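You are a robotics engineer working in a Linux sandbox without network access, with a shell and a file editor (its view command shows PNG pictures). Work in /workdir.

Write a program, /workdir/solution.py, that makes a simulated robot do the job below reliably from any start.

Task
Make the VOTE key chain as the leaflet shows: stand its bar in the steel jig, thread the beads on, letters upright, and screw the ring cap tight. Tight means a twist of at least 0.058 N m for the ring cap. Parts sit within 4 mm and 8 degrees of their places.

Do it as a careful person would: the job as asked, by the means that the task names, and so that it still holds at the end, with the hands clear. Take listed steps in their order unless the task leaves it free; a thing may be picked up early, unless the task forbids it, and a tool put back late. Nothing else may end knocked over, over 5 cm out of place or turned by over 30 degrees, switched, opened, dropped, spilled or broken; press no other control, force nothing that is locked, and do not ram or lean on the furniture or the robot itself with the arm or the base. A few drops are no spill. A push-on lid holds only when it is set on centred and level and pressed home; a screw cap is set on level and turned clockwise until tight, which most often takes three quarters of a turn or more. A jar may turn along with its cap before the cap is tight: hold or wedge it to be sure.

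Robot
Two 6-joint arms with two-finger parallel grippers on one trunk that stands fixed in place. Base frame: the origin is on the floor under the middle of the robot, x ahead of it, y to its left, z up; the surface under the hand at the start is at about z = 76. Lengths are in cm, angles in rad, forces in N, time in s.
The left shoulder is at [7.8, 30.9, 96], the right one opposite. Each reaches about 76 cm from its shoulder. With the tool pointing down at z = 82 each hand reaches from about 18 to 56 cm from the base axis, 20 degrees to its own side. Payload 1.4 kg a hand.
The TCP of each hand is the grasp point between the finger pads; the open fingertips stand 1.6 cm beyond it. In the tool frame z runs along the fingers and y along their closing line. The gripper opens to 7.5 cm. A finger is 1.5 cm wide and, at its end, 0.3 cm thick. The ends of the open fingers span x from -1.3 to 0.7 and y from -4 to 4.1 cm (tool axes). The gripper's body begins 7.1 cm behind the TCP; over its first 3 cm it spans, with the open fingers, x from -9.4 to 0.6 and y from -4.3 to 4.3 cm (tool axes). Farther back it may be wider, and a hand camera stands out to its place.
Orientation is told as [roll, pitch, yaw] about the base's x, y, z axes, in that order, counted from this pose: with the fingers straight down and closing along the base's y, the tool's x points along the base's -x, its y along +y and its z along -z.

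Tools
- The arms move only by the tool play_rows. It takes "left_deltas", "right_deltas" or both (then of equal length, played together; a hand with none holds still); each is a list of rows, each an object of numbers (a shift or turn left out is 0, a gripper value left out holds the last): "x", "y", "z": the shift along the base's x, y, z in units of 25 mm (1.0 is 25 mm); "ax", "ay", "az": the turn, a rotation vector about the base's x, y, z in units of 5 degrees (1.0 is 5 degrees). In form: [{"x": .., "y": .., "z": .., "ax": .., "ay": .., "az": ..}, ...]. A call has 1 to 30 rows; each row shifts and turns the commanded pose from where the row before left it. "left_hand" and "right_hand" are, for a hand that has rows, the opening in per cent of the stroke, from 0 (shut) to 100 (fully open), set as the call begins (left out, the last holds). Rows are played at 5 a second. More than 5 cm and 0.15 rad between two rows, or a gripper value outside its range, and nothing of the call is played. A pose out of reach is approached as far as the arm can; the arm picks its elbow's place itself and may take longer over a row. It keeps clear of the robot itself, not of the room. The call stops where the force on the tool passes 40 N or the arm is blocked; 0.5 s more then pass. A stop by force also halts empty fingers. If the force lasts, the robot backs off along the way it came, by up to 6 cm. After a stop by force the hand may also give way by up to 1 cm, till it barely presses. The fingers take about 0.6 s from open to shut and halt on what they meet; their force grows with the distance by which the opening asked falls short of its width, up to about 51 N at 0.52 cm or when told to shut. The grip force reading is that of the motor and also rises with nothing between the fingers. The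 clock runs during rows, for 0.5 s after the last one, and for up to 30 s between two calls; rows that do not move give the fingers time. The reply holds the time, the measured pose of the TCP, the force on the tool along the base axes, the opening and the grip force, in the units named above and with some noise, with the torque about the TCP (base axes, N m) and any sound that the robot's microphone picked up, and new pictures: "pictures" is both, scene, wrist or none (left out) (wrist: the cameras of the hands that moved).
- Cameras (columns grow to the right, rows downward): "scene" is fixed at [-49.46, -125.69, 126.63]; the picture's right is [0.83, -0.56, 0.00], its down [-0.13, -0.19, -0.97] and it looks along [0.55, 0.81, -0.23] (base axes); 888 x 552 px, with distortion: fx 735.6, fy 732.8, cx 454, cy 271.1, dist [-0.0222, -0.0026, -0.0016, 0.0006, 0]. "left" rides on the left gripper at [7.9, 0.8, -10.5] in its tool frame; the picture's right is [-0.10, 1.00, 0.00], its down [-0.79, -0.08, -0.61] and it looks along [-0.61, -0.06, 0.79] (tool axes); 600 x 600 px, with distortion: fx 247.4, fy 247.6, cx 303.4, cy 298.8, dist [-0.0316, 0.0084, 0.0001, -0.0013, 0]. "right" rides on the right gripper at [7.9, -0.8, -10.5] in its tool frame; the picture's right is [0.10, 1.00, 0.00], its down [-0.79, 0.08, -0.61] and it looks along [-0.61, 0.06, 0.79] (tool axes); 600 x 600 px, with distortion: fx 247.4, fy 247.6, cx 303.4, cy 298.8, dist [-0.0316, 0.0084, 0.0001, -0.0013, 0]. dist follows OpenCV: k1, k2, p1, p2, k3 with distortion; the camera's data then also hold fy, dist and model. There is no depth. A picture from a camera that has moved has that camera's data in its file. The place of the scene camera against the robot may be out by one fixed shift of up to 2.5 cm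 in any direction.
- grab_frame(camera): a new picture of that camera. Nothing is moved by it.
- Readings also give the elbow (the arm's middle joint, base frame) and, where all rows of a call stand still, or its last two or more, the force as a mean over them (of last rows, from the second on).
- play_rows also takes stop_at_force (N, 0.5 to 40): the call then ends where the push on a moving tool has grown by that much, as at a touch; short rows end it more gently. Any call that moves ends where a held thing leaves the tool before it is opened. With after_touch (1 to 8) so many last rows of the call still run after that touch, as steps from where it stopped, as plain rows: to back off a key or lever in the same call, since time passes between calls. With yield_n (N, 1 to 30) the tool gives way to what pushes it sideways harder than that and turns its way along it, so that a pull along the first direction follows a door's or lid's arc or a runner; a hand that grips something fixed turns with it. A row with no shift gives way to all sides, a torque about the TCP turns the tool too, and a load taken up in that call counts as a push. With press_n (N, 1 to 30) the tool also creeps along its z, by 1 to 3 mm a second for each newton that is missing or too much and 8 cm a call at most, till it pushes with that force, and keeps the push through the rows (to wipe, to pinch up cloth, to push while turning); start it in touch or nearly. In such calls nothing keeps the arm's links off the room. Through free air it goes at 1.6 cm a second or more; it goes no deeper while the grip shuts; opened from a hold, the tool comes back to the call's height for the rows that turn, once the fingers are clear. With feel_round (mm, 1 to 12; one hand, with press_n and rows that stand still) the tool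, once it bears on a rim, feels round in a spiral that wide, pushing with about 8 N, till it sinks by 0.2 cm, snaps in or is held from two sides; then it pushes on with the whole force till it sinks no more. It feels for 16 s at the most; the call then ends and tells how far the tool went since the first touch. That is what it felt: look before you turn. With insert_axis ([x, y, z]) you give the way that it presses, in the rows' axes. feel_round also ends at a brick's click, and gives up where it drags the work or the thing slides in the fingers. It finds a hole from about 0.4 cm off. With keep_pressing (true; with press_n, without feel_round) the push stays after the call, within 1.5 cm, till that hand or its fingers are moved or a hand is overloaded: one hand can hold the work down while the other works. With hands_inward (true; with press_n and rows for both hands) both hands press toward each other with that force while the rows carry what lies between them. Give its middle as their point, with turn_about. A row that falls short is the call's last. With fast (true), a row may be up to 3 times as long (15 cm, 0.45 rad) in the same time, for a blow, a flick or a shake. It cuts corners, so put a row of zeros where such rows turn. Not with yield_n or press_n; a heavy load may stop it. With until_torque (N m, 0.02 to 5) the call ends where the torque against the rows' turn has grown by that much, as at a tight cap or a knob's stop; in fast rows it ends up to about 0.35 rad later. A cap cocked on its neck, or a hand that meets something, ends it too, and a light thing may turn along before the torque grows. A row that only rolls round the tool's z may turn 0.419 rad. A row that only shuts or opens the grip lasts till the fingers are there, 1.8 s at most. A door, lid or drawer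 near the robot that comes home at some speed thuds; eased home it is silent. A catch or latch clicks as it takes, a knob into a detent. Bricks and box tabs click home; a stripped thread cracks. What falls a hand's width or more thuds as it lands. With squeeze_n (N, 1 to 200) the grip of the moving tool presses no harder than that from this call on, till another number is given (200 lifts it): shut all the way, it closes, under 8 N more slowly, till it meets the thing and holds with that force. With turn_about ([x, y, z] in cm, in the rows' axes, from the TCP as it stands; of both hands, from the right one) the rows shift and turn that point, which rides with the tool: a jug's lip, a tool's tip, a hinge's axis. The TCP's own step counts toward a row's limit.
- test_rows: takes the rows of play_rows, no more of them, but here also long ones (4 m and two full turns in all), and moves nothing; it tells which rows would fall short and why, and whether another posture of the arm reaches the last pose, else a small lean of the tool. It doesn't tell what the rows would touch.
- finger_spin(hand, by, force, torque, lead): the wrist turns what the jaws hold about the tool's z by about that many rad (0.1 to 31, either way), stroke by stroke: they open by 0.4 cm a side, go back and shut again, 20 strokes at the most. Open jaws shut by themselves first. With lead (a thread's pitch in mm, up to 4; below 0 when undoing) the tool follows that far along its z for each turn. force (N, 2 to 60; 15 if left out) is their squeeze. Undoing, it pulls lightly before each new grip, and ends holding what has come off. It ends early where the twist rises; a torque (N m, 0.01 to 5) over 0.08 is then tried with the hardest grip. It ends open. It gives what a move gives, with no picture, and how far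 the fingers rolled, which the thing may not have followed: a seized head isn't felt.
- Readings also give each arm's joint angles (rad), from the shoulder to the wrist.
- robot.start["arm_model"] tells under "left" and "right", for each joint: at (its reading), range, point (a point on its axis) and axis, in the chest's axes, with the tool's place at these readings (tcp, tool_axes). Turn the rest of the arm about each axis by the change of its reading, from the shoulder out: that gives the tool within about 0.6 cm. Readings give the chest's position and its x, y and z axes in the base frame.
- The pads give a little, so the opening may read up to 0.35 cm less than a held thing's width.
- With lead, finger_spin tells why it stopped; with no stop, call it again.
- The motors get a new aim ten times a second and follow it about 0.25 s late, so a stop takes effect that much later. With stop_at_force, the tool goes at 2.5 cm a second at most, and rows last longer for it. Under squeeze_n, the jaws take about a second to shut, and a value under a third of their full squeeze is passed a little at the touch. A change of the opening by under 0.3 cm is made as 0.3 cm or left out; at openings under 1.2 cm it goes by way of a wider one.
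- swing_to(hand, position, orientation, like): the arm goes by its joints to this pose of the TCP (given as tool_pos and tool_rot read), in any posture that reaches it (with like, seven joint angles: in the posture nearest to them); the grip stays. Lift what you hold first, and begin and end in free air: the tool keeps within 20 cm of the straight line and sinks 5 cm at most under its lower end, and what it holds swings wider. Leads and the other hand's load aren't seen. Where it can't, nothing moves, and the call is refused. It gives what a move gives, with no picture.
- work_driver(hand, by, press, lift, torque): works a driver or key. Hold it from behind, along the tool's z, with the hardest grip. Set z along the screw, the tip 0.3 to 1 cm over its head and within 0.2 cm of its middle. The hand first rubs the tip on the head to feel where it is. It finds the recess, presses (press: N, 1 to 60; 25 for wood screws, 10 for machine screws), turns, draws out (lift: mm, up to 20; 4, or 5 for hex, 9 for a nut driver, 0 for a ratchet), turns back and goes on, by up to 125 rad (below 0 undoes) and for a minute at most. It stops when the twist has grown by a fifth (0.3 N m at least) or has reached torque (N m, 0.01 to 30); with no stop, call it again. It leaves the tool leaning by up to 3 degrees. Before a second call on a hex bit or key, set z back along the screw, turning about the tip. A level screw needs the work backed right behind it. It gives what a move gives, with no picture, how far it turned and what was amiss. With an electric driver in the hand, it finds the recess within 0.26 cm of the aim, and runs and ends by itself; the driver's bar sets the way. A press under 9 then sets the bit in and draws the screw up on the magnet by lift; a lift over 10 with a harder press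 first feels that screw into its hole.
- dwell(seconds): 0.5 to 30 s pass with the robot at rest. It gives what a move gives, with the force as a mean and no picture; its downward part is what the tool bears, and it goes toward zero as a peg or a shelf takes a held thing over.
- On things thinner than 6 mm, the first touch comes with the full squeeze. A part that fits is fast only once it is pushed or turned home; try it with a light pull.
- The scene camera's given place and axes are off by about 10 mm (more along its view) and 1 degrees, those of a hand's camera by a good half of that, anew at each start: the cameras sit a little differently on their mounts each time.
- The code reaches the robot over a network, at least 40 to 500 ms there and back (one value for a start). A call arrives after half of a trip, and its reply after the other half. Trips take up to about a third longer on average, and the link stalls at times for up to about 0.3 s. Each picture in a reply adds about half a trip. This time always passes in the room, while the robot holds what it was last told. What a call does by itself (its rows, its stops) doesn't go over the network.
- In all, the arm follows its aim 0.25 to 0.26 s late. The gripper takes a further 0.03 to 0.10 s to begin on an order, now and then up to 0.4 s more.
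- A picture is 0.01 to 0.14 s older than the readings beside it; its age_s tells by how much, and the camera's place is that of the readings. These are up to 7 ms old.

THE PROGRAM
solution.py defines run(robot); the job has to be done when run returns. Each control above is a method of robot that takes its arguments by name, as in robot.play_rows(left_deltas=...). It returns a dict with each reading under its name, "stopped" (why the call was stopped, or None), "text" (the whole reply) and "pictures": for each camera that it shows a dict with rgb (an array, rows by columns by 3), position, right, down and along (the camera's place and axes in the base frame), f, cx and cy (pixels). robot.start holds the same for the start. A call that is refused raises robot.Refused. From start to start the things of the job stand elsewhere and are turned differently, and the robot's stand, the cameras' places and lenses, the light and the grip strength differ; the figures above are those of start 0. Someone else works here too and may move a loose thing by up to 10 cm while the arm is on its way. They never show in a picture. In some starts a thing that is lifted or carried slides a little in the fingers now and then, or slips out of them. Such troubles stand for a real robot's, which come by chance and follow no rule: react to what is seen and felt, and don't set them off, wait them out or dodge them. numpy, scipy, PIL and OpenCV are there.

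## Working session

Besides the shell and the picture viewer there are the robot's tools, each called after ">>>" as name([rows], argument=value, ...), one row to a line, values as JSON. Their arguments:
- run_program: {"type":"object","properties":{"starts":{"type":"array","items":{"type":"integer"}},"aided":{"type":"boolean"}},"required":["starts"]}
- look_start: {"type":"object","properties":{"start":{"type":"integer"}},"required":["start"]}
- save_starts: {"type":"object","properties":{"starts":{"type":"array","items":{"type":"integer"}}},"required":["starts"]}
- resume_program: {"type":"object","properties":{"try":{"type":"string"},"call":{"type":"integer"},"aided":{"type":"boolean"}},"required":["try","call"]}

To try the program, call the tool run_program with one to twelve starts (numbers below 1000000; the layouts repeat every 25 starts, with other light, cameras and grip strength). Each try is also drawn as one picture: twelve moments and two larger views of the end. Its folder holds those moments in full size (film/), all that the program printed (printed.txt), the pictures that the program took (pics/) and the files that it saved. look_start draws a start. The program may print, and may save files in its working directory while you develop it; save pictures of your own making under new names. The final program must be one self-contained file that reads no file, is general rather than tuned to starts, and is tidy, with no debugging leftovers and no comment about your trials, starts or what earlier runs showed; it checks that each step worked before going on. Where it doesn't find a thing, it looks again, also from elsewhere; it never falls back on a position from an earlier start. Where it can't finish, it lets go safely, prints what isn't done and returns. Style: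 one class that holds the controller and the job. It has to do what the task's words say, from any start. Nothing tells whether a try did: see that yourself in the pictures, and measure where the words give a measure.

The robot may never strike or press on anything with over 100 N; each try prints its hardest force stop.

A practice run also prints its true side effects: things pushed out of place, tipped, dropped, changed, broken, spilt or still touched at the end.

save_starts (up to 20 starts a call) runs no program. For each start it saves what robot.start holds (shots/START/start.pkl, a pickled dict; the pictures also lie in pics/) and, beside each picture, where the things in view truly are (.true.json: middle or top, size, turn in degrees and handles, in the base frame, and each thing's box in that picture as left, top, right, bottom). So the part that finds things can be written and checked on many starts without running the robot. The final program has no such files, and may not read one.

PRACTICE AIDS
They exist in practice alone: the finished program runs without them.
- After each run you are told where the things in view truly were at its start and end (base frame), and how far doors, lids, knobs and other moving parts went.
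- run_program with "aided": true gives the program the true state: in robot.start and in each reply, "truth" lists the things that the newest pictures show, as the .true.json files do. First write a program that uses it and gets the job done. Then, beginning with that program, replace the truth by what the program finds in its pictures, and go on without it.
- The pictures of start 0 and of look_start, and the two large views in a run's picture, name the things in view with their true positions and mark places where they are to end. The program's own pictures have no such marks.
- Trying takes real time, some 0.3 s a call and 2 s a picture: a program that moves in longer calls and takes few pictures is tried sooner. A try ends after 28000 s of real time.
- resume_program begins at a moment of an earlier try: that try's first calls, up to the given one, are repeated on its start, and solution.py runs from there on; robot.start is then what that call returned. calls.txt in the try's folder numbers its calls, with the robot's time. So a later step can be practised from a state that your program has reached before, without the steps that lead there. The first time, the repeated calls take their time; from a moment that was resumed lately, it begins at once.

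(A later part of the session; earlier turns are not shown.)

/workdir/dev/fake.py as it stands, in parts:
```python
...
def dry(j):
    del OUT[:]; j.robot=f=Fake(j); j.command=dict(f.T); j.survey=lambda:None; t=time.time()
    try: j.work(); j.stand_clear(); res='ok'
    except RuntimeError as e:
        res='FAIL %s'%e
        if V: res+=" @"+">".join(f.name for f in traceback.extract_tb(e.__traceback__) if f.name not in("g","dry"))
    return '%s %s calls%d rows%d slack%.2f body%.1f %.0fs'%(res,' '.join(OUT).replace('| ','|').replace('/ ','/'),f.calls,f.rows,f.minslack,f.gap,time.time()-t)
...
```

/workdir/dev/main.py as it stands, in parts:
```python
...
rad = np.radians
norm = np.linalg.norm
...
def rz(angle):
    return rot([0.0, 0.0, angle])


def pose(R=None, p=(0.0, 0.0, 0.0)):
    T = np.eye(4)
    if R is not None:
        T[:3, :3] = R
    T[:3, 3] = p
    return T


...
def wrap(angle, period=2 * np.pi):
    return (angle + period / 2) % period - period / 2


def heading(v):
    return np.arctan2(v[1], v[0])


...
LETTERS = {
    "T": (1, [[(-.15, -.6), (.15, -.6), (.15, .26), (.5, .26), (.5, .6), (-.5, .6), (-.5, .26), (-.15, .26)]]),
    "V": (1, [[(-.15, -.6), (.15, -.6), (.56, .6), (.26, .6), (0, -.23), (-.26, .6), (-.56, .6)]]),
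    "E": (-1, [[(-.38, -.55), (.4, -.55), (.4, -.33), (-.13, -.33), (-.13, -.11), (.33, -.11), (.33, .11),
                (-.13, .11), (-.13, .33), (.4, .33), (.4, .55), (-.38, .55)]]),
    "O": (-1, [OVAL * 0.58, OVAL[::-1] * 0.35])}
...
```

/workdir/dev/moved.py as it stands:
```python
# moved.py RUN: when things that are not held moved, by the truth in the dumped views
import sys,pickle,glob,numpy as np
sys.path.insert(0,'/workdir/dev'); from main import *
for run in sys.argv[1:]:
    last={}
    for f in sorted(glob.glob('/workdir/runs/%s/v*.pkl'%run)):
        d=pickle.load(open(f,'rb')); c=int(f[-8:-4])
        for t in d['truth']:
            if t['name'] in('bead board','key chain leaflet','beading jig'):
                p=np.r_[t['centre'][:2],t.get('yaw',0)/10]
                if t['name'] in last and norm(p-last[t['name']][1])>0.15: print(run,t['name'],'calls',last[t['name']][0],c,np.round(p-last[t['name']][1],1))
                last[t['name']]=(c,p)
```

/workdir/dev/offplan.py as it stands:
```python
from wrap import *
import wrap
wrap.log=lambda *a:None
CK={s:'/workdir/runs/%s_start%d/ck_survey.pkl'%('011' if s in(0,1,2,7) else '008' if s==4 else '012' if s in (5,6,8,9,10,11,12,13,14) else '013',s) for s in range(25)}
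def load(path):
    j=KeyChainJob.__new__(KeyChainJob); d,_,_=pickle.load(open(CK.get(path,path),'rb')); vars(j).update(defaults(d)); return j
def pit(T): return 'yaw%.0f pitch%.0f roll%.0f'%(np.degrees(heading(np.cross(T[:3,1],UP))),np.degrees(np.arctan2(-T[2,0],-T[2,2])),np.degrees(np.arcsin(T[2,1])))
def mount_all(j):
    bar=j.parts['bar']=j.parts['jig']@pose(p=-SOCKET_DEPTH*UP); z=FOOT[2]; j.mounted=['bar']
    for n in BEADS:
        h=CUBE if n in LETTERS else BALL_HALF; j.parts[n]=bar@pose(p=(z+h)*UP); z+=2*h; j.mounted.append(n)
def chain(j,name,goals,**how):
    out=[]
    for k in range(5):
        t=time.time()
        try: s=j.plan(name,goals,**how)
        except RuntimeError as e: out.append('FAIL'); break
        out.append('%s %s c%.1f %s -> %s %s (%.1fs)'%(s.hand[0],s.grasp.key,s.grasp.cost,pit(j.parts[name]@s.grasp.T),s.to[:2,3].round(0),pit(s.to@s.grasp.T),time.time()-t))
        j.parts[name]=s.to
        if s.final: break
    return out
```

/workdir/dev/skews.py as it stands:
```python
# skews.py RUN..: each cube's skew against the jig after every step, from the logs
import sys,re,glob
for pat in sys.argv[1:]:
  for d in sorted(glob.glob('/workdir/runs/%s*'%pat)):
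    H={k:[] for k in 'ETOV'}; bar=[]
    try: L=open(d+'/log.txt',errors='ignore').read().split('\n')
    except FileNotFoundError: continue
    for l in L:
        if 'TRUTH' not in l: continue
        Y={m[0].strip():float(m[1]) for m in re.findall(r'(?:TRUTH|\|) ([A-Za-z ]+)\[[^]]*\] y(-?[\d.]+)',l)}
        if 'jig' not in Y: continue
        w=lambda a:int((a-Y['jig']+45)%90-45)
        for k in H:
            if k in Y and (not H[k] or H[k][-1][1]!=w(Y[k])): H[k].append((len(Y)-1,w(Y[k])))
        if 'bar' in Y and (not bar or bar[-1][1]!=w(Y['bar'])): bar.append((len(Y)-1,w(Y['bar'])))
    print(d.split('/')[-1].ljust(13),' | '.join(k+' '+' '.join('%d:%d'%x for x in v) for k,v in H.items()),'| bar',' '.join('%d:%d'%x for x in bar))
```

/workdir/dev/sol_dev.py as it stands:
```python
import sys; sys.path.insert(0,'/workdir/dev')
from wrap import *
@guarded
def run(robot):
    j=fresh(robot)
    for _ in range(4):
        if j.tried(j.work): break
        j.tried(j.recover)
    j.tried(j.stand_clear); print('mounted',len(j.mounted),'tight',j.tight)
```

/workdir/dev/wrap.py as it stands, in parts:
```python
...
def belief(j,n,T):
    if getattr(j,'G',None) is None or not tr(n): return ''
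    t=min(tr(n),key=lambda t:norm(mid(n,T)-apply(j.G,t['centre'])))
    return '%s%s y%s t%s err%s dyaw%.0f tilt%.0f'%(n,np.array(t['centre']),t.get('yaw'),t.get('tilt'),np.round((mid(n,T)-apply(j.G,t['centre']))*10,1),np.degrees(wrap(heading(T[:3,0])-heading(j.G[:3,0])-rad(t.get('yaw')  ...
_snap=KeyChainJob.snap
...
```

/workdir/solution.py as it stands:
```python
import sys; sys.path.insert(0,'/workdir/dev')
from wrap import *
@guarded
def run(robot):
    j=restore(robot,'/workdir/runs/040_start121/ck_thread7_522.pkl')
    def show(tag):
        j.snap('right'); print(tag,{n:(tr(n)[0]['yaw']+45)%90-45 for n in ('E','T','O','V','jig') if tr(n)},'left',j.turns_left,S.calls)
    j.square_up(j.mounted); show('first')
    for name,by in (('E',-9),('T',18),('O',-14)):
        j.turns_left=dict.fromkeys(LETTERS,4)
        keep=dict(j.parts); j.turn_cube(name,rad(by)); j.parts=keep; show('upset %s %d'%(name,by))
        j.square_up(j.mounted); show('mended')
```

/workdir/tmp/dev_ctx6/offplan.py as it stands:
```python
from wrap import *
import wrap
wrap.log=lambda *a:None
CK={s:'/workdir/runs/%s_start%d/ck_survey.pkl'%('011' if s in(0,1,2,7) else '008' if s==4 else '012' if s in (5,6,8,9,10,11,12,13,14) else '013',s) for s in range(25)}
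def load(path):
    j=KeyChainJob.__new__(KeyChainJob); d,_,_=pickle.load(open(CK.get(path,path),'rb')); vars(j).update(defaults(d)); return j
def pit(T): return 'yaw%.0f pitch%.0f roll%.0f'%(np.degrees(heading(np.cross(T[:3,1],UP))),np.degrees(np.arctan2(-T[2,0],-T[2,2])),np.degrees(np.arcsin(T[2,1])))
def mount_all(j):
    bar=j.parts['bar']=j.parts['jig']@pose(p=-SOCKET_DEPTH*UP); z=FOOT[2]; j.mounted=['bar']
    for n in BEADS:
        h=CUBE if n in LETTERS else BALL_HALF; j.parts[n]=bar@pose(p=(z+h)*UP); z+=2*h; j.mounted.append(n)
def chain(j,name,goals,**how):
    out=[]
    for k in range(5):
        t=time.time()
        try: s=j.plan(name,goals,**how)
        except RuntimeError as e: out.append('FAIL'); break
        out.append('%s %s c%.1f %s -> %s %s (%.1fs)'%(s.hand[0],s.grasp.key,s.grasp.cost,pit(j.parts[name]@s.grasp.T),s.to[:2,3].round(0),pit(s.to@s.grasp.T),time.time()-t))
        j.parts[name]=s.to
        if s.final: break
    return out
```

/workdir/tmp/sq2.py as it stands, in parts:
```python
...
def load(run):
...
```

```bash
cd /workdir; cat dev/fake.py; cat dev/fakeall.sh; cat dev/capdry.py
```

```text
# kinematic dry run of the whole job (no pictures): fake.py LAYOUT.. [-v] [-m SEED moves the jig]
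from offplan import *
import wrap as W, copy
V='-v' in sys.argv
class Fake:
    class Refused(Exception): pass
    def __init__(s,j): s.j=j; s.T={h:reading_pose(j.reply,h) for h in HANDS}; s.w={h:j.width(h) for h in HANDS}; s.calls=s.rows=0; s.minslack=9; s.turn=0; s.gap=9
    def play_rows(s,**k):
        s.calls+=1; stopped=None; j=s.j
        n=max(len(k.get(h+'_deltas',[])) for h in HANDS); s.rows+=n
        for h in HANDS:
            for r in k.get(h+'_deltas',[]):
                st=np.array([r[a] for a in('ax','ay','az','x','y','z')])*np.repeat([rad(5),2.5],3)
                assert norm(st[:3])<=0.15 and norm(st[3:])<=5,('row',st)
                if 'until_torque' in k:
                    if s.turn>=rad(1400): stopped='torque'; break
                    s.turn-=st[2]
                s.T[h]=nudged(s.T[h],st); q=joints_for(s.T[h],h)
                sl=-1 if q is None else min((q-JOINT_LOW).min(),(JOINT_HIGH-q).min()); s.minslack=min(s.minslack,sl); s.gap=min(s.gap,body_gap(q,h) if q is not None else 9)
            if h+'_hand' in k:
                s.w[h]=k[h+'_hand']*STROKE/100
                if s.w[h]==0: s.w[h]=s.next_width-0.05
        r={'stopped':stopped,'text':''}
        for h in HANDS:
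            r[h+'_tool_pos']=s.T[h][:3,3]; r[h+'_tool_rot']=Rotation.from_matrix(s.T[h][:3,:3]@DOWN).as_euler('xyz'); r[h+'_width']=s.w[h]
        return r
J=KeyChainJob; OUT=[]
J.snap=lambda s,h:Record(T=s.tool(h)@s.eye(h),hand=h)
J.confirm=lambda s,n,h,w=0:True
J.sight_load=lambda s,h,m,w:None
def see_load(s,h,strict=True): s.parts[s.load[h].name]=s.held_pose(h)
J.see_load=see_load
def find_again(s,n):
    if len(s.inspect(s.parts[n][:3,3],3))<3: OUT.append('fewviews')
J.find_again=find_again
M.turn_seen=lambda m,v,T:(OUT.append('fewviews') if len(v)<3 else None) or 0.0
J.pushes_aside=lambda *a:False
def check_seated(s,n,v): s.mounted=ORDER[:ORDER.index(n)+1]; return True
J.check_seated=check_seated
_th=J.take_hold
def th(s,n,h,o,*a):
    s.robot.next_width=o.width
    if o.key[0][:4]!='ring' or n not in s.mounted: OUT.append('%s:%s%s%s'%(n.replace(' round','R'),h[0],'' if not V else ' %s %s'%(o.key,pit(s.parts[n]@o.T)),'' if not o.cost else '(c%.1f)'%o.cost))
    else: OUT.append('|' if o.key[0]=='ring flat' else '/')
    return _th(s,n,h,o,*a)
J.take_hold=th
_po=J.post_observer
def po(s,h,t,w):
    r=_po(s,h,t,w); l=s.load[h]
    d=(w[2]@l.T)[2,3]-s.seat(l.name,w[2]@l.T)[2,3]
    OUT.append('[p%.0f%s%s%s]'%(np.degrees(np.arctan2(-w[2][2,0],-w[2][2,2])),' drop%.1f'%d if d>0.3 else '','' if r else ' NOOBS',' '+pit(w[2]) if V else '')); return r
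J.post_observer=po
_wd=J.withdraw
def wd(s,h,length=4.0):
    a=s.tool(h); _wd(s,h,length); b=s.tool(h)
    g=min(s.room(h,shifted(a,(b-a)[:3,3]*f),s.width(h),s.obstacles()) for f in np.linspace(0,1,17))
    if g<-0.02: OUT.append('WD%.2f'%g)
J.withdraw=wd
def dry(j):
    del OUT[:]; j.robot=f=Fake(j); j.command=dict(f.T); j.survey=lambda:None; t=time.time()
    try: j.work(); j.stand_clear(); res='ok'
    except RuntimeError as e:
        res='FAIL %s'%e
        if V: res+=" @"+">".join(f.name for f in traceback.extract_tb(e.__traceback__) if f.name not in("g","dry"))
    return '%s %s calls%d rows%d slack%.2f body%.1f %.0fs'%(res,' '.join(OUT).replace('| ','|').replace('/ ','/'),f.calls,f.rows,f.minslack,f.gap,time.time()-t)
if __name__=='__main__':
    for a in sys.argv[1:]:
        if a[0]=='-': continue
        j=load(int(a))
        if a=='21': j.parts['O']=pose(p=[55.7,3.0,77.65])
        print(a,dry(j),flush=True)
cd /workdir/dev; (../py fake.py $(seq 0 2 24) "$@" > ../tmp/f0.txt 2>&1 & ../py fake.py $(seq 1 2 23) "$@" > ../tmp/f1.txt 2>&1; wait); sort -n ../tmp/f0.txt ../tmp/f1.txt
# cap-only dry run
from fake import *
import main
if '-n' in sys.argv:
    g=[o for o in main.grasps_for('cap') if o.key[0] not in('wire','rim')]; main.grasps_for('cap')[:]=g
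for a in sys.argv[1:]:
    if a[0]=='-': continue
    j=load(int(a))
    if a=='21': j.parts['O']=pose(p=[55.7,3.0,77.65])
    mount_all(j); j.placed=7; j.screw_cap=lambda:None; T=j.parts['cap']
    print(a,'cap',T[:2,3].round(0),'tilt%.0f roll%.0f'%(np.degrees(np.arccos(T[2,2])),np.degrees(np.arcsin(T[2,0]))),'leaf%.1f'%clearance(T[None,:3,3],0.0,j.obstacles()[3:4],30),dry(j),flush=True)
```

```bash
cd /workdir; cat > dev/sqdry.py <<'E'
# dry run of square_up on the full stack, with every cube askew once
from fake import *
import main
for a in sys.argv[1:]:
    if a[0]=='-': continue
    j=load(int(a))
    if a=='21': j.parts['O']=pose(p=[55.7,3.0,77.65])
    mount_all(j); j.placed=7; j.turns_left=dict.fromkeys(LETTERS,4); j.set_cap=j.screw_cap=lambda:None; az=[]
    for n in LETTERS: j.parts[n]=j.parts[n]@pose(rz(rad(9)))
    def seen(m,views,T):
        if m.args[0]=='E' and not az: az.extend('%s%.0f/%.0f'%(v.hand[0],abs(np.degrees(wrap(heading(T[:3,3]-v.T[:3,3])-heading(j.parts['jig'][:3,0]),np.pi/2))),norm(T[:3,3]-v.T[:3,3])) for v in views)
        return 0.0
    M.turn_seen=seen
    print(a,dry(j),az,j.turns_left,flush=True)
E
cd dev; time (../py sqdry.py $(seq 0 2 24) > ../tmp/f0.txt 2>&1 & ../py sqdry.py $(seq 1 2 23) > ../tmp/f1.txt 2>&1; wait); sort -n ../tmp/f0.txt ../tmp/f1.txt | tr -d "'" | cut -c1-200
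```

```text
                                                                                    ~~~~^^^^^^^^^^^^^^^^^^^^^^^^^^^^^^^^^^^^^^^^^^^^^^^^^^^^^^^^^^^^^^^^^^
                                                                                    ~~~~^^^^^^^^^^^^^^^^^^^^^^^^^^^^^^^^^^^^^^^^^^^^^^^^^^^^^^^^^^^^^^^^^^
                                  ~~~~~~~~~^^^^^^^^^^^^^^^^^^^^^^^^^^^^^^^^^^^^^^^^^^^^^^^^^^^^^^^^^^^^^^^^^^^^^^^^^^^^^^^^^^^^^^^^^^^^^^^^^^^^^^^^^^^^^^^^^^^^^^^^^^^^^^^^^^^^^^^^^^^^^^^^^^^^^^^^^^
                                  ~~~~~~~~~^^^^^^^^^^^^^^^^^^^^^^^^^^^^^^^^^^^^^^^^^^^^^^^^^^^^^^^^^^^^^^^^^^^^^^^^^^^^^^^^^^^^^^^^^^^^^^^^^^^^^^^^^^^^^^^^^^^^^^^^^^^^^^^^^^^^^^^^^^^^^^^^^^^^^^^^^^
            ~~~^^^
            ~~~^^^
           ~^^^^^^^^^^^^^
           ~^^^^^^^^^^^^^
           ~~~~~~~~~^^^^^^^^^^^^^^^^^^^^^^^^^^^^^^^^^^^^^^^^^^^^^^^^
           ~~~~~~~~~^^^^^^^^^^^^^^^^^^^^^^^^^^^^^^^^^^^^^^^^^^^^^^^^
         ~~~~~~^^
         ~~~~~~^^
    R = rz(turn_seen(functools.partial(sides_model, name), views, T)) @ T[:3, :3]
    R = rz(turn_seen(functools.partial(sides_model, name), views, T)) @ T[:3, :3]
    if m.args[0]==E and not az: az.extend(%s%.0f/%.0f%(v.hand[0],abs(np.degrees(wrap(heading(T[:3,3]-v.T[:3,3])-heading(j.parts[jig][:3,0]),np.pi/2))),norm(T[:3,3]-v.T[:3,3])) for v in views)
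    if m.args[0]==E and not az: az.extend(%s%.0f/%.0f%(v.hand[0],abs(np.degrees(wrap(heading(T[:3,3]-v.T[:3,3])-heading(j.parts[jig][:3,0]),np.pi/2))),norm(T[:3,3]-v.T[:3,3])) for v in views)
    if m.args[0]==E and not az: az.extend(%s%.0f/%.0f%(v.hand[0],abs(np.degrees(wrap(heading(T[:3,3]-v.T[:3,3])-heading(j.parts[jig][:3,0]),np.pi/2))),norm(T[:3,3]-v.T[:3,3])) for v in views)
    if m.args[0]==E and not az: az.extend(%s%.0f/%.0f%(v.hand[0],abs(np.degrees(wrap(heading(T[:3,3]-v.T[:3,3])-heading(j.parts[jig][:3,0]),np.pi/2))),norm(T[:3,3]-v.T[:3,3])) for v in views)
    print(a,dry(j),az,j.turns_left,flush=True)
    print(a,dry(j),az,j.turns_left,flush=True)
    self.square_up(self.mounted if name == "cap" else self.mounted[-1:])
    self.square_up(self.mounted if name == "cap" else self.mounted[-1:])
    try: j.work(); j.stand_clear(); res=ok
    try: j.work(); j.stand_clear(); res=ok
    try: r=f(self,*a,**k)
    try: r=f(self,*a,**k)
    ~~~~~~~~~~~~~~^^^^^^^^^^^^^^^^^^^^^^^^^^^^^^^^^^^^^^^^^^^^^^^^^^^^^^
    ~~~~~~~~~~~~~~^^^^^^^^^^^^^^^^^^^^^^^^^^^^^^^^^^^^^^^^^^^^^^^^^^^^^^
  File "/workdir/dev/fake.py", line 61, in dry
  File "/workdir/dev/fake.py", line 61, in dry
  File "/workdir/dev/main.py", line 1977, in square_up
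  File "/workdir/dev/main.py", line 1977, in square_up
  File "/workdir/dev/main.py", line 2053, in work
  File "/workdir/dev/main.py", line 2053, in work
  File "/workdir/dev/sqdry.py", line 11, in <genexpr>
  File "/workdir/dev/sqdry.py", line 11, in <genexpr>
  File "/workdir/dev/sqdry.py", line 11, in seen
  File "/workdir/dev/sqdry.py", line 11, in seen
  File "/workdir/dev/sqdry.py", line 14, in <module>
  File "/workdir/dev/sqdry.py", line 14, in <module>
  File "/workdir/dev/wrap.py", line 89, in g
  File "/workdir/dev/wrap.py", line 89, in g
Traceback (most recent call last):
Traceback (most recent call last):
TypeError: module object is not callable. Did you mean: wrap.wrap(...)?
TypeError: module object is not callable. Did you mean: wrap.wrap(...)?
real	0m4.478s
user	0m6.241s
sys	0m0.842s
```

```bash
cd /workdir/dev; sed -i 's/np.degrees(wrap(/np.degrees(M.wrap(/' sqdry.py; time (../py sqdry.py $(seq 0 2 24) > ../tmp/f0.txt 2>&1 & ../py sqdry.py $(seq 1 2 23) > ../tmp/f1.txt 2>&1; wait); sort -n ../tmp/f0.txt ../tmp/f1.txt | tr -d "'" | cut -c1-200 | head -30
```

```text
0 ok V:r O:r T:r E:r calls52 rows405 slack0.08 body3.0 15s [r39/14, r39/14, r38/14] {T: 3, V: 3, E: 3, O: 3}
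1 ok V:r O:r T:r E:r calls54 rows426 slack0.26 body3.0 16s [r41/14, r41/14, r41/13] {T: 3, V: 3, E: 3, O: 3}
2 ok V:r O:r T:r E:r calls52 rows373 slack0.46 body3.0 13s [r42/14, r42/14, r39/13] {T: 3, V: 3, E: 3, O: 3}
3 ok V:r O:r T:r E:r calls54 rows398 slack0.52 body3.0 13s [r43/14, r43/14, r42/13] {T: 3, V: 3, E: 3, O: 3}
4 ok V:r O:r T:r E:r calls52 rows429 slack0.24 body3.0 13s [r40/14, r40/14, r38/13] {T: 3, V: 3, E: 3, O: 3}
5 ok V:r O:r T:r E:r calls54 rows436 slack0.29 body3.0 16s [r40/14, r40/14, r39/14] {T: 3, V: 3, E: 3, O: 3}
6 ok V:r O:r T:r E:r calls52 rows419 slack0.21 body3.0 15s [r44/14, r44/14, r44/13] {T: 3, V: 3, E: 3, O: 3}
7 ok V:r O:r T:r E:r calls55 rows492 slack0.23 body3.0 15s [r37/14, r37/14, r40/14] {T: 3, V: 3, E: 3, O: 3}
8 ok V:r O:r T:r E:r calls52 rows400 slack0.08 body3.0 14s [r43/14, r43/14, r43/13] {T: 3, V: 3, E: 3, O: 3}
9 ok V:r O:r T:r E:r calls54 rows518 slack0.09 body3.0 18s [r41/14, r41/14, r41/14] {T: 3, V: 3, E: 3, O: 3}
10 ok V:r O:r T:r E:r calls52 rows475 slack0.06 body3.0 12s [r43/14, r43/14, r42/13] {T: 3, V: 3, E: 3, O: 3}
11 ok V:r O:r T:r E:r calls59 rows623 slack0.25 body2.3 19s [r44/14, r44/14, r44/13] {T: 3, V: 3, E: 3, O: 3}
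12 ok V:r O:r T:r E:r calls52 rows422 slack0.18 body3.0 10s [r38/14, r38/14, r36/13] {T: 3, V: 3, E: 3, O: 3}
13 ok V:r O:r T:r E:r calls52 rows447 slack0.17 body3.0 16s [r45/14, r45/14, r45/13] {T: 3, V: 3, E: 3, O: 3}
14 ok V:r O:r T:r E:r calls59 rows533 slack0.44 body3.0 13s [r41/14, r41/14, r40/14] {T: 3, V: 3, E: 3, O: 3}
15 ok V:r O:r T:r E:r calls53 rows411 slack0.11 body3.0 9s [r42/14, r42/14, r42/13] {T: 3, V: 3, E: 3, O: 3}
16 ok V:r O:r T:r E:r calls52 rows434 slack0.35 body3.0 8s [r43/14, r43/14, r42/14] {T: 3, V: 3, E: 3, O: 3}
17 ok V:r O:r T:r E:r calls52 rows371 slack0.48 body3.0 9s [r43/14, r43/14, r43/13] {T: 3, V: 3, E: 3, O: 3}
18 ok V:r O:r T:r E:r calls52 rows375 slack0.14 body3.0 8s [r38/14, r38/14, r36/13] {T: 3, V: 3, E: 3, O: 3}
19 ok V:r O:r T:r E:r calls53 rows421 slack0.16 body3.0 11s [r41/14, r42/15, r41/14] {T: 3, V: 3, E: 3, O: 3}
20 ok V:r O:r T:r E:r calls63 rows549 slack0.16 body3.0 13s [r42/14, r43/14, r41/14] {T: 3, V: 3, E: 3, O: 3}
21 ok V:r O:r T:r E:r calls52 rows348 slack0.54 body3.0 10s [r39/14, r38/14, r40/13] {T: 3, V: 3, E: 3, O: 3}
22 ok V:r O:r T:r E:r calls61 rows525 slack0.10 body3.0 10s [r42/14, r41/14, r41/14] {T: 3, V: 3, E: 3, O: 3}
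23 ok V:r O:r T:r E:r calls57 rows475 slack0.07 body3.0 11s [r43/14, r44/14, r41/13] {T: 3, V: 3, E: 3, O: 3}
24 ok V:r O:r T:r E:r calls52 rows384 slack0.06 body3.0 10s [r43/15, r43/15, r42/14] {T: 3, V: 3, E: 3, O: 3}
real	2m44.056s
user	4m35.176s
sys	0m41.556s
```

```bash
cd /workdir; sed -i 's/range(4)/range(6)/' dev/sol_dev.py; sed -i 's/np.arccos(min(1,T\[2,2\]))/np.arccos(np.clip(T[2,2],-1,1))/' dev/wrap.py; cp dev/sol_dev.py solution.py
```

```text
(no output)
```

>>> run_program(starts=[101,102,103,104,105,106,107,109], aided=true)

```text
start 101: the program ran to its end; ended at 1035 s after 531 calls; force stops 0; side effects: none; picture: runs/046_start101/film.png
truly, at the start (base frame, cm): beading jig middle [44.3, -6.7, 77.1], turned -171.0 degrees; key chain bar middle [48.6, 1.2, 83.2], turned -90.0 degrees; round bead middle [45.4, 0.8, 77.5], turned -91.0 degrees; gold e bead middle [50.5, 5.5, 77.6], turned -29.0 degrees; red t bead middle [43.4, 20.8, 77.6], turned -85.0 degrees; silver o bead middle [48.6, 20.8, 77.6], turned -76.0 degrees; blue v bead middle [43.8, 11.4, 77.6], turned -171.0 degrees; round bead middle [46.5, 7.8, 77.5], turned 144.0 degrees; ring cap middle [39.5, 13.2, 76.7], turned 147.0 degrees; bead board middle [46.0, 11.0, 77.0], turned -90.0 degrees; key chain leaflet middle [60.6, -0.8, 90.5], turned -89.0 degrees; kitchen scale tare button middle [65.9, 31.5, 77.9], slid to -0.0 (shut 0.0, open 0.2)
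truly, at the end (base frame, cm): beading jig middle [44.3, -6.7, 77.1], turned -171.0 degrees; key chain bar middle [44.3, -6.7, 83.2], turned -83.0 degrees; round bead middle [44.3, -6.7, 79.9], turned -47.0 degrees; gold e bead middle [44.3, -6.7, 81.4], turned 101.0 degrees; red t bead middle [44.3, -6.7, 83.1], turned 9.0 degrees; silver o bead middle [44.3, -6.7, 84.8], turned 9.0 degrees; blue v bead middle [44.3, -6.7, 86.5], turned -83.0 degrees; round bead middle [44.3, -6.7, 88.1], turned 163.0 degrees; ring cap middle [44.3, -6.7, 90.9], turned -46.0 degrees; silver key clip middle [45.5, -71.1, 76.2], turned -90.0 degrees; bead board middle [46.1, 11.5, 77.0], turned -90.0 degrees; brass key clip middle [44.5, -75.6, 76.2], turned -90.0 degrees; art brush middle [64.5, -59.0, 76.5], turned -88.0 degrees; coaster mould middle [70.0, -38.5, 76.8], turned -90.0 degrees
truly, parts that move: kitchen scale tare button slides from 0 (shut) to 2 (open) mm: -0 at the start, -0 to -0 on the way, -0 at the end; charm mould right edge turns from 0 (shut) to 80 (open) degrees: -0 at the start, -0 to -0 on the way, -0 at the end; letter mould left edge turns from 0 (shut) to 80 (open) degrees: 0 at the start, 0 to 0 on the way, 0 at the end; charm mould left edge turns from 0 (shut) to 80 (open) degrees: 0 at the start, 0 to 0 on the way, 0 at the end; letter mould right edge turns from 0 (shut) to 80 (open) degrees: 0 at the start, 0 to 0 on the way, 0 at the end
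mounted 8 tight True
calls 531 t 1035 cpu 153

start 102: the program ran to its end; ended at 946 s after 544 calls; force stops 0; side effects: none; picture: runs/046_start102/film.png
truly, at the start (base frame, cm): beading jig middle [48.2, -18.1, 77.1], turned -167.0 degrees; key chain bar middle [53.6, -8.8, 83.2], turned -90.0 degrees; round bead middle [56.9, -8.7, 76.7], turned -166.0 degrees; gold e bead middle [50.9, -1.2, 77.6], turned 47.0 degrees; red t bead middle [44.5, 8.9, 76.8], turned 103.0 degrees; silver o bead middle [53.6, 10.8, 77.6], turned -76.0 degrees; blue v bead middle [44.6, 3.8, 76.8], turned -70.0 degrees; round bead middle [53.5, -5.3, 77.5], turned 105.0 degrees; ring cap middle [48.8, -11.4, 77.1], turned -51.0 degrees; bead board middle [51.0, 1.0, 77.0], turned -90.0 degrees; key chain leaflet middle [66.0, -10.0, 90.5], turned -90.0 degrees
truly, at the end (base frame, cm): beading jig middle [48.2, -18.1, 77.1], turned -167.0 degrees; key chain bar middle [48.2, -18.1, 83.2], turned -79.0 degrees; round bead middle [48.2, -18.2, 88.1], turned -143.0 degrees; gold e bead middle [48.2, -18.2, 81.4], turned 7.0 degrees; red t bead middle [48.2, -18.2, 83.1], turned -83.0 degrees; silver o bead middle [48.2, -18.2, 84.8], turned -84.0 degrees; blue v bead middle [48.2, -18.2, 86.5], turned -84.0 degrees; round bead middle [48.2, -18.1, 79.9], turned 47.0 degrees; ring cap middle [48.2, -18.1, 90.9], turned -46.0 degrees; stir stick middle [53.4, 53.2, 76.1], turned -94.0 degrees; stir stick middle [56.6, 54.0, 76.1], turned -89.0 degrees; stir stick middle [59.8, 53.2, 76.1], turned -92.0 degrees; stir stick middle [63.0, 54.0, 76.1], turned -87.0 degrees
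truly, parts that move: kitchen scale tare button slides from 0 (shut) to 2 (open) mm: -0 at the start, -0 to -0 on the way, -0 at the end; charm mould right edge turns from 0 (shut) to 80 (open) degrees: -0 at the start, -0 to -0 on the way, -0 at the end; letter mould left edge turns from 0 (shut) to 80 (open) degrees: 0 at the start, 0 to 0 on the way, 0 at the end; charm mould left edge turns from 0 (shut) to 80 (open) degrees: 0 at the start, 0 to 0 on the way, 0 at the end
mounted 8 tight True
calls 544 t 946 cpu 168

start 103: the program ran to its end; ended at 1220 s after 586 calls; force stops 0; side effects: none; picture: runs/046_start103/film.png
truly, at the start (base frame, cm): beading jig middle [45.4, -5.5, 77.1], turned 37.0 degrees; key chain bar middle [48.6, 6.2, 83.2], turned -90.0 degrees; round bead middle [53.4, 21.2, 76.8], turned -164.0 degrees; gold e bead middle [39.6, 25.3, 76.8], turned -43.0 degrees; red t bead middle [43.4, 25.8, 77.6], turned -85.0 degrees; silver o bead middle [48.6, 25.8, 77.6], turned -76.0 degrees; blue v bead middle [43.5, 8.8, 77.6], turned 104.0 degrees; round bead middle [45.0, 20.1, 77.5], turned -60.0 degrees; ring cap middle [39.6, 15.5, 76.5], turned -173.0 degrees; bead board middle [46.0, 16.0, 77.0], turned -90.0 degrees; key chain leaflet middle [61.0, 5.0, 90.5], turned -90.0 degrees; stir stick middle [48.4, 68.2, 76.1], turned -94.0 degrees; stir stick middle [51.6, 69.0, 76.1], turned -89.0 degrees; stir stick middle [54.8, 68.2, 76.1], turned -92.0 degrees
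truly, at the end (base frame, cm): beading jig middle [45.4, -5.5, 77.1], turned 37.0 degrees; key chain bar middle [45.4, -5.5, 83.2], turned -53.0 degrees; round bead middle [45.4, -5.5, 88.1], turned -82.0 degrees; gold e bead middle [45.3, -5.5, 81.4], turned -51.0 degrees; red t bead middle [45.4, -5.5, 83.1], turned -51.0 degrees; silver o bead middle [45.4, -5.5, 84.8], turned 129.0 degrees; blue v bead middle [45.3, -5.5, 86.5], turned 128.0 degrees; round bead middle [45.4, -5.5, 79.9], turned -56.0 degrees; ring cap middle [45.4, -5.5, 90.9], turned -7.0 degrees; silver key clip middle [45.5, -66.1, 76.2], turned -90.0 degrees; bead board middle [46.0, 15.9, 77.0], turned -90.0 degrees; brass key clip middle [44.5, -70.6, 76.2], turned -90.0 degrees; stir stick middle [48.4, 68.2, 76.1], turned -94.0 degrees; kitchen scale tare button middle [65.9, 36.5, 77.9], slid to -0.0 (shut 0.0, open 0.2); stir stick middle [51.6, 69.0, 76.1], turned -89.0 degrees; stir stick middle [54.8, 68.2, 76.1], turned -92.0 degrees
truly, parts that move: kitchen scale tare button slides from 0 (shut) to 2 (open) mm: -0 at the start, -0 to -0 on the way, -0 at the end; letter mould left edge turns from 0 (shut) to 80 (open) degrees: 0 at the start, 0 to 0 on the way, 0 at the end; charm mould right edge turns from 0 (shut) to 80 (open) degrees: -0 at the start, -0 to -0 on the way, -0 at the end
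mounted 8 tight True
calls 586 t 1220 cpu 169

start 104: the program ran to its end; ended at 1633 s after 844 calls; force stops 0; side effects: none; picture: runs/046_start104/film.png
truly, at the start (base frame, cm): beading jig middle [47.5, -15.0, 77.1], turned -90.0 degrees; key chain bar middle [48.6, -3.8, 83.2], turned -90.0 degrees; round bead middle [39.9, 0.5, 76.7], turned -114.0 degrees; gold e bead middle [39.0, 14.6, 76.8], turned 29.0 degrees; red t bead middle [43.4, 15.8, 77.6], turned -85.0 degrees; silver o bead middle [50.1, 13.1, 77.6], turned 104.0 degrees; blue v bead middle [52.2, 19.2, 76.8], turned 136.0 degrees; round bead middle [44.5, -7.7, 76.7], turned 150.0 degrees; ring cap middle [49.9, 0.7, 77.3], turned 12.0 degrees; bead board middle [46.0, 6.0, 77.0], turned -90.0 degrees; key chain leaflet middle [61.0, -5.0, 90.5], turned -90.0 degrees; kitchen scale tare button middle [65.9, 26.5, 77.9], slid to -0.0 (shut 0.0, open 0.2)
truly, at the end (base frame, cm): beading jig middle [47.5, -15.0, 77.1], turned -90.0 degrees; key chain bar middle [47.3, -28.8, 76.8], turned -119.0 degrees; round bead middle [50.2, -30.4, 76.9], turned -120.0 degrees; gold e bead middle [48.7, -29.6, 76.8], turned 59.0 degrees; red t bead middle [47.2, -28.8, 76.8], turned -160.0 degrees; silver o bead middle [45.6, -27.9, 76.8], turned -179.0 degrees; blue v bead middle [44.2, -27.1, 76.8], turned 163.0 degrees; round bead middle [42.8, -26.2, 76.9], turned 60.0 degrees; ring cap middle [40.3, -24.8, 76.8], turned 60.0 degrees; silver key clip middle [45.5, -76.1, 76.2], turned -90.0 degrees; coaster mould middle [70.0, -43.5, 76.8], turned -90.0 degrees; bead board middle [46.1, 6.0, 77.0], turned -90.0 degrees
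truly, parts that move: kitchen scale tare button slides from 0 (shut) to 2 (open) mm: -0 at the start, -0 to -0 on the way, -0 at the end; charm mould right edge turns from 0 (shut) to 80 (open) degrees: -0 at the start, -0 to -0 on the way, -0 at the end; letter mould right edge turns from 0 (shut) to 80 (open) degrees: 0 at the start, 0 to 0 on the way, 0 at the end; charm mould left edge turns from 0 (shut) to 80 (open) degrees: 0 at the start, 0 to 0 on the way, 0 at the end; letter mould left edge turns from 0 (shut) to 80 (open) degrees: 0 at the start, 0 to 0 on the way, 0 at the end
Trouble: the cap is not to be seen in its place.
Trouble: the V could not be taken where it was.
Trouble: the V could not be taken where it was.
Trouble: the V could not be taken where it was.
Trouble: the O could not be taken where it was.
Trouble: the V could not be taken where it was.
mounted 7 tight False
calls 844 t 1633 cpu 456

start 105: the program ran to its end; ended at 1031 s after 474 calls; force stops 0; side effects: none; picture: runs/046_start105/film.png
truly, at the start (base frame, cm): beading jig middle [44.6, -14.7, 77.1], turned 44.0 degrees; key chain bar middle [48.6, -3.8, 83.2], turned -90.0 degrees; round bead middle [39.8, 7.1, 76.7], turned -3.0 degrees; gold e bead middle [51.9, 19.7, 76.8], turned 32.0 degrees; red t bead middle [41.3, 20.0, 76.8], turned -120.0 degrees; silver o bead middle [38.9, 1.9, 76.8], turned -83.0 degrees; blue v bead middle [44.2, 0.4, 77.6], turned 160.0 degrees; round bead middle [45.3, -5.9, 77.5], turned 163.0 degrees; ring cap middle [41.2, -6.7, 76.7], turned 79.0 degrees; bead board middle [46.0, 6.0, 77.0], turned -90.0 degrees; key chain leaflet middle [61.0, -5.0, 90.5], turned -90.0 degrees; kitchen scale tare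 button middle [65.9, 26.5, 77.9], slid to -0.0 (shut 0.0, open 0.2)
truly, at the end (base frame, cm): beading jig middle [44.6, -14.7, 77.1], turned 44.0 degrees; key chain bar middle [44.6, -14.7, 83.2], turned -47.0 degrees; round bead middle [44.5, -14.7, 88.1], turned 37.0 degrees; gold e bead middle [44.6, -14.7, 81.4], turned -49.0 degrees; red t bead middle [44.6, -14.7, 83.1], turned -138.0 degrees; silver o bead middle [44.5, -14.7, 84.8], turned -138.0 degrees; blue v bead middle [44.5, -14.7, 86.5], turned -138.0 degrees; round bead middle [44.6, -14.8, 79.9], turned -153.0 degrees; ring cap middle [44.6, -14.7, 90.9], turned 9.0 degrees; stir stick middle [48.4, 58.2, 76.1], turned -94.0 degrees; stir stick middle [51.6, 59.0, 76.1], turned -89.0 degrees; stir stick middle [54.8, 58.2, 76.1], turned -92.0 degrees; stir stick middle [58.0, 59.0, 76.1], turned -87.0 degrees; silver key clip middle [45.5, -76.1, 76.2], turned -90.0 degrees; mixing cup middle [70.0, 50.0, 80.3], turned -90.0 degrees; bead board middle [46.0, 6.0, 77.0], turned -90.0 degrees
truly, parts that move: kitchen scale tare button slides from 0 (shut) to 2 (open) mm: -0 at the start, -0 to -0 on the way, -0 at the end; charm mould right edge turns from 0 (shut) to 80 (open) degrees: -0 at the start, -0 to -0 on the way, -0 at the end; letter mould left edge turns from 0 (shut) to 80 (open) degrees: 0 at the start, 0 to 0 on the way, 0 at the end; letter mould right edge turns from 0 (shut) to 80 (open) degrees: 0 at the start, 0 to 0 on the way, 0 at the end; charm mould left edge turns from 0 (shut) to 80 (open) degrees: 0 at the start, 0 to 0 on the way, 0 at the end
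mounted 8 tight True
calls 474 t 1030 cpu 149

start 106: the program ran to its end; ended at 1085 s after 469 calls; force stops 0; side effects: none; picture: runs/046_start106/film.png
truly, at the start (base frame, cm): beading jig middle [38.9, -29.1, 77.1], turned -101.0 degrees; key chain bar middle [43.6, -13.8, 83.2], turned -90.0 degrees; round bead middle [43.4, -4.7, 77.5], turned -79.0 degrees; gold e bead middle [48.0, -7.9, 76.8], turned 0.0 degrees; red t bead middle [38.4, 5.8, 77.6], turned -85.0 degrees; silver o bead middle [34.6, -6.3, 76.8], turned -128.0 degrees; blue v bead middle [34.2, -1.1, 76.8], turned -110.0 degrees; round bead middle [46.0, -18.0, 76.7], turned -47.0 degrees; ring cap middle [45.4, 0.3, 77.2], turned 54.0 degrees; bead board middle [41.0, -4.0, 77.0], turned -90.0 degrees; key chain leaflet middle [56.0, -15.0, 90.5], turned -90.0 degrees; kitchen scale tare button middle [60.9, 16.5, 77.9], slid to -0.0 (shut 0.0, open 0.2)
truly, at the end (base frame, cm): beading jig middle [38.9, -29.1, 77.1], turned -101.0 degrees; key chain bar middle [38.9, -29.1, 83.2], turned -14.0 degrees; round bead middle [38.9, -29.1, 79.9], turned 30.0 degrees; gold e bead middle [38.9, -29.1, 81.4], turned -102.0 degrees; red t bead middle [38.8, -29.1, 83.1], turned -105.0 degrees; silver o bead middle [38.9, -29.1, 84.8], turned -102.0 degrees; blue v bead middle [38.9, -29.1, 86.5], turned 165.0 degrees; round bead middle [38.8, -29.1, 88.1], turned 89.0 degrees; ring cap middle [38.9, -29.1, 90.9], turned -23.0 degrees; stir stick middle [43.4, 48.2, 76.1], turned -94.0 degrees; stir stick middle [46.6, 49.0, 76.1], turned -89.0 degrees; stir stick middle [49.8, 48.2, 76.1], turned -92.0 degrees; stir stick middle [53.0, 49.0, 76.1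], turned -87.0 degrees; key chain leaflet middle [56.0, -15.0, 90.5], turned -90.0 degrees; coaster mould middle [65.0, -53.5, 76.8], turned -90.0 degrees; bead board middle [41.0, -4.0, 77.0], turned -90.0 degrees
truly, parts that move: kitchen scale tare button slides from 0 (shut) to 2 (open) mm: -0 at the start, -0 to -0 on the way, -0 at the end; charm mould left edge turns from 0 (shut) to 80 (open) degrees: 0 at the start, 0 to 0 on the way, 0 at the end; charm mould right edge turns from 0 (shut) to 80 (open) degrees: -0 at the start, -0 to -0 on the way, -0 at the end; letter mould left edge turns from 0 (shut) to 80 (open) degrees: 0 at the start, 0 to 0 on the way, 0 at the end
mounted 8 tight True
calls 469 t 1085 cpu 169

start 107: the program ran to its end; ended at 975 s after 489 calls; force stops 0; side effects: none; picture: runs/046_start107/film.png
truly, at the start (base frame, cm): beading jig middle [41.6, -7.6, 77.1], turned -79.0 degrees; key chain bar middle [43.6, 1.2, 83.2], turned -90.0 degrees; round bead middle [34.6, 13.7, 76.7], turned 117.0 degrees; gold e bead middle [37.4, 17.3, 77.6], turned -105.0 degrees; red t bead middle [49.4, 21.8, 76.8], turned -105.0 degrees; silver o bead middle [42.6, 17.9, 77.6], turned -78.0 degrees; blue v bead middle [42.6, 24.3, 77.3], turned -47.0 degrees; round bead middle [38.4, 8.0, 77.5], turned -90.0 degrees; ring cap middle [38.4, 1.2, 78.9], turned -90.0 degrees; bead board middle [41.0, 11.0, 77.0], turned -90.0 degrees; key chain leaflet middle [54.4, -3.0, 90.5], turned -90.0 degrees; kitchen scale tare button middle [60.9, 31.5, 77.9], slid to -0.0 (shut 0.0, open 0.2)
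truly, at the end (base frame, cm): beading jig middle [41.6, -7.6, 77.1], turned -79.0 degrees; key chain bar middle [41.6, -7.6, 83.2], turned -79.0 degrees; round bead middle [41.6, -7.6, 88.1], turned 149.0 degrees; gold e bead middle [41.6, -7.6, 81.4], turned -77.0 degrees; red t bead middle [41.6, -7.6, 83.1], turned -78.0 degrees; silver o bead middle [41.6, -7.6, 84.8], turned 13.0 degrees; blue v bead middle [41.6, -7.6, 86.5], turned -77.0 degrees; round bead middle [41.6, -7.5, 79.9], turned -63.0 degrees; ring cap middle [41.6, -7.6, 90.9], turned -122.0 degrees; stir stick middle [43.4, 63.2, 76.1], turned -94.0 degrees; stir stick middle [46.6, 64.0, 76.1], turned -89.0 degrees; stir stick middle [49.8, 63.2, 76.1], turned -92.0 degrees; silver key clip middle [40.5, -71.1, 76.2], turned -90.0 degrees; stir stick middle [53.0, 64.0, 76.1], turned -87.0 degrees; bead board middle [41.0, 11.0, 77.0], turned -90.0 degrees; art brush middle [59.5, -59.0, 76.5], turned -88.0 degrees
truly, parts that move: kitchen scale tare button slides from 0 (shut) to 2 (open) mm: -0 at the start, -0 to -0 on the way, -0 at the end; charm mould right edge turns from 0 (shut) to 80 (open) degrees: -0 at the start, -0 to -0 on the way, -0 at the end; letter mould left edge turns from 0 (shut) to 80 (open) degrees: 0 at the start, 0 to 0 on the way, 0 at the end; letter mould right edge turns from 0 (shut) to 80 (open) degrees: 0 at the start, 0 to 0 on the way, 0 at the end; charm mould left edge turns from 0 (shut) to 80 (open) degrees: 0 at the start, 0 to 0 on the way, 0 at the end
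mounted 8 tight True
calls 489 t 975 cpu 165

start 109: the program ran to its end; ended at 973 s after 517 calls; force stops 0; side effects: none; picture: runs/046_start109/film.png
truly, at the start (base frame, cm): beading jig middle [47.6, -16.7, 77.1], turned -111.0 degrees; key chain bar middle [48.6, -3.8, 83.2], turned -90.0 degrees; round bead middle [46.8, 12.4, 77.5], turned -69.0 degrees; gold e bead middle [48.6, 3.0, 77.6], turned -102.0 degrees; red t bead middle [39.1, 12.7, 76.8], turned 34.0 degrees; silver o bead middle [47.9, 19.7, 76.8], turned 76.0 degrees; blue v bead middle [39.7, 3.6, 76.8], turned 113.0 degrees; round bead middle [40.1, -7.4, 76.7], turned -170.0 degrees; ring cap middle [40.0, -2.3, 76.6], turned -178.0 degrees; bead board middle [46.0, 6.0, 77.0], turned -90.0 degrees; key chain leaflet middle [61.0, -5.0, 90.5], turned -90.0 degrees; kitchen scale tare button middle [65.9, 26.5, 77.9], slid to -0.0 (shut 0.0, open 0.2)
truly, at the end (base frame, cm): beading jig middle [47.6, -16.7, 77.1], turned -111.0 degrees; key chain bar middle [47.6, -16.7, 83.2], turned -22.0 degrees; round bead middle [47.6, -16.8, 79.9], turned -1.0 degrees; gold e bead middle [47.6, -16.7, 81.4], turned -109.0 degrees; red t bead middle [47.5, -16.7, 83.1], turned 70.0 degrees; silver o bead middle [47.6, -16.7, 84.8], turned -20.0 degrees; blue v bead middle [47.6, -16.7, 86.5], turned 160.0 degrees; round bead middle [47.6, -16.7, 88.1], turned -106.0 degrees; ring cap middle [47.6, -16.7, 90.9], turned 106.0 degrees; stir stick middle [48.4, 58.2, 76.1], turned -94.0 degrees; stir stick middle [51.6, 59.0, 76.1], turned -89.0 degrees; stir stick middle [54.8, 58.2, 76.1], turned -92.0 degrees; stir stick middle [58.0, 59.0, 76.1], turned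 -87.0 degrees; silver key clip middle [45.5, -76.1, 76.2], turned -90.0 degrees; mixing cup middle [70.0, 50.0, 80.3], turned -90.0 degrees; coaster mould middle [70.0, -43.5, 76.8], turned -90.0 degrees
truly, parts that move: kitchen scale tare button slides from 0 (shut) to 2 (open) mm: -0 at the start, -0 to -0 on the way, -0 at the end; charm mould right edge turns from 0 (shut) to 80 (open) degrees: -0 at the start, -0 to -0 on the way, -0 at the end; letter mould left edge turns from 0 (shut) to 80 (open) degrees: 0 at the start, 0 to 0 on the way, 0 at the end; charm mould left edge turns from 0 (shut) to 80 (open) degrees: 0 at the start, 0 to 0 on the way, 0 at the end
mounted 8 tight True
calls 517 t 973 cpu 168
```

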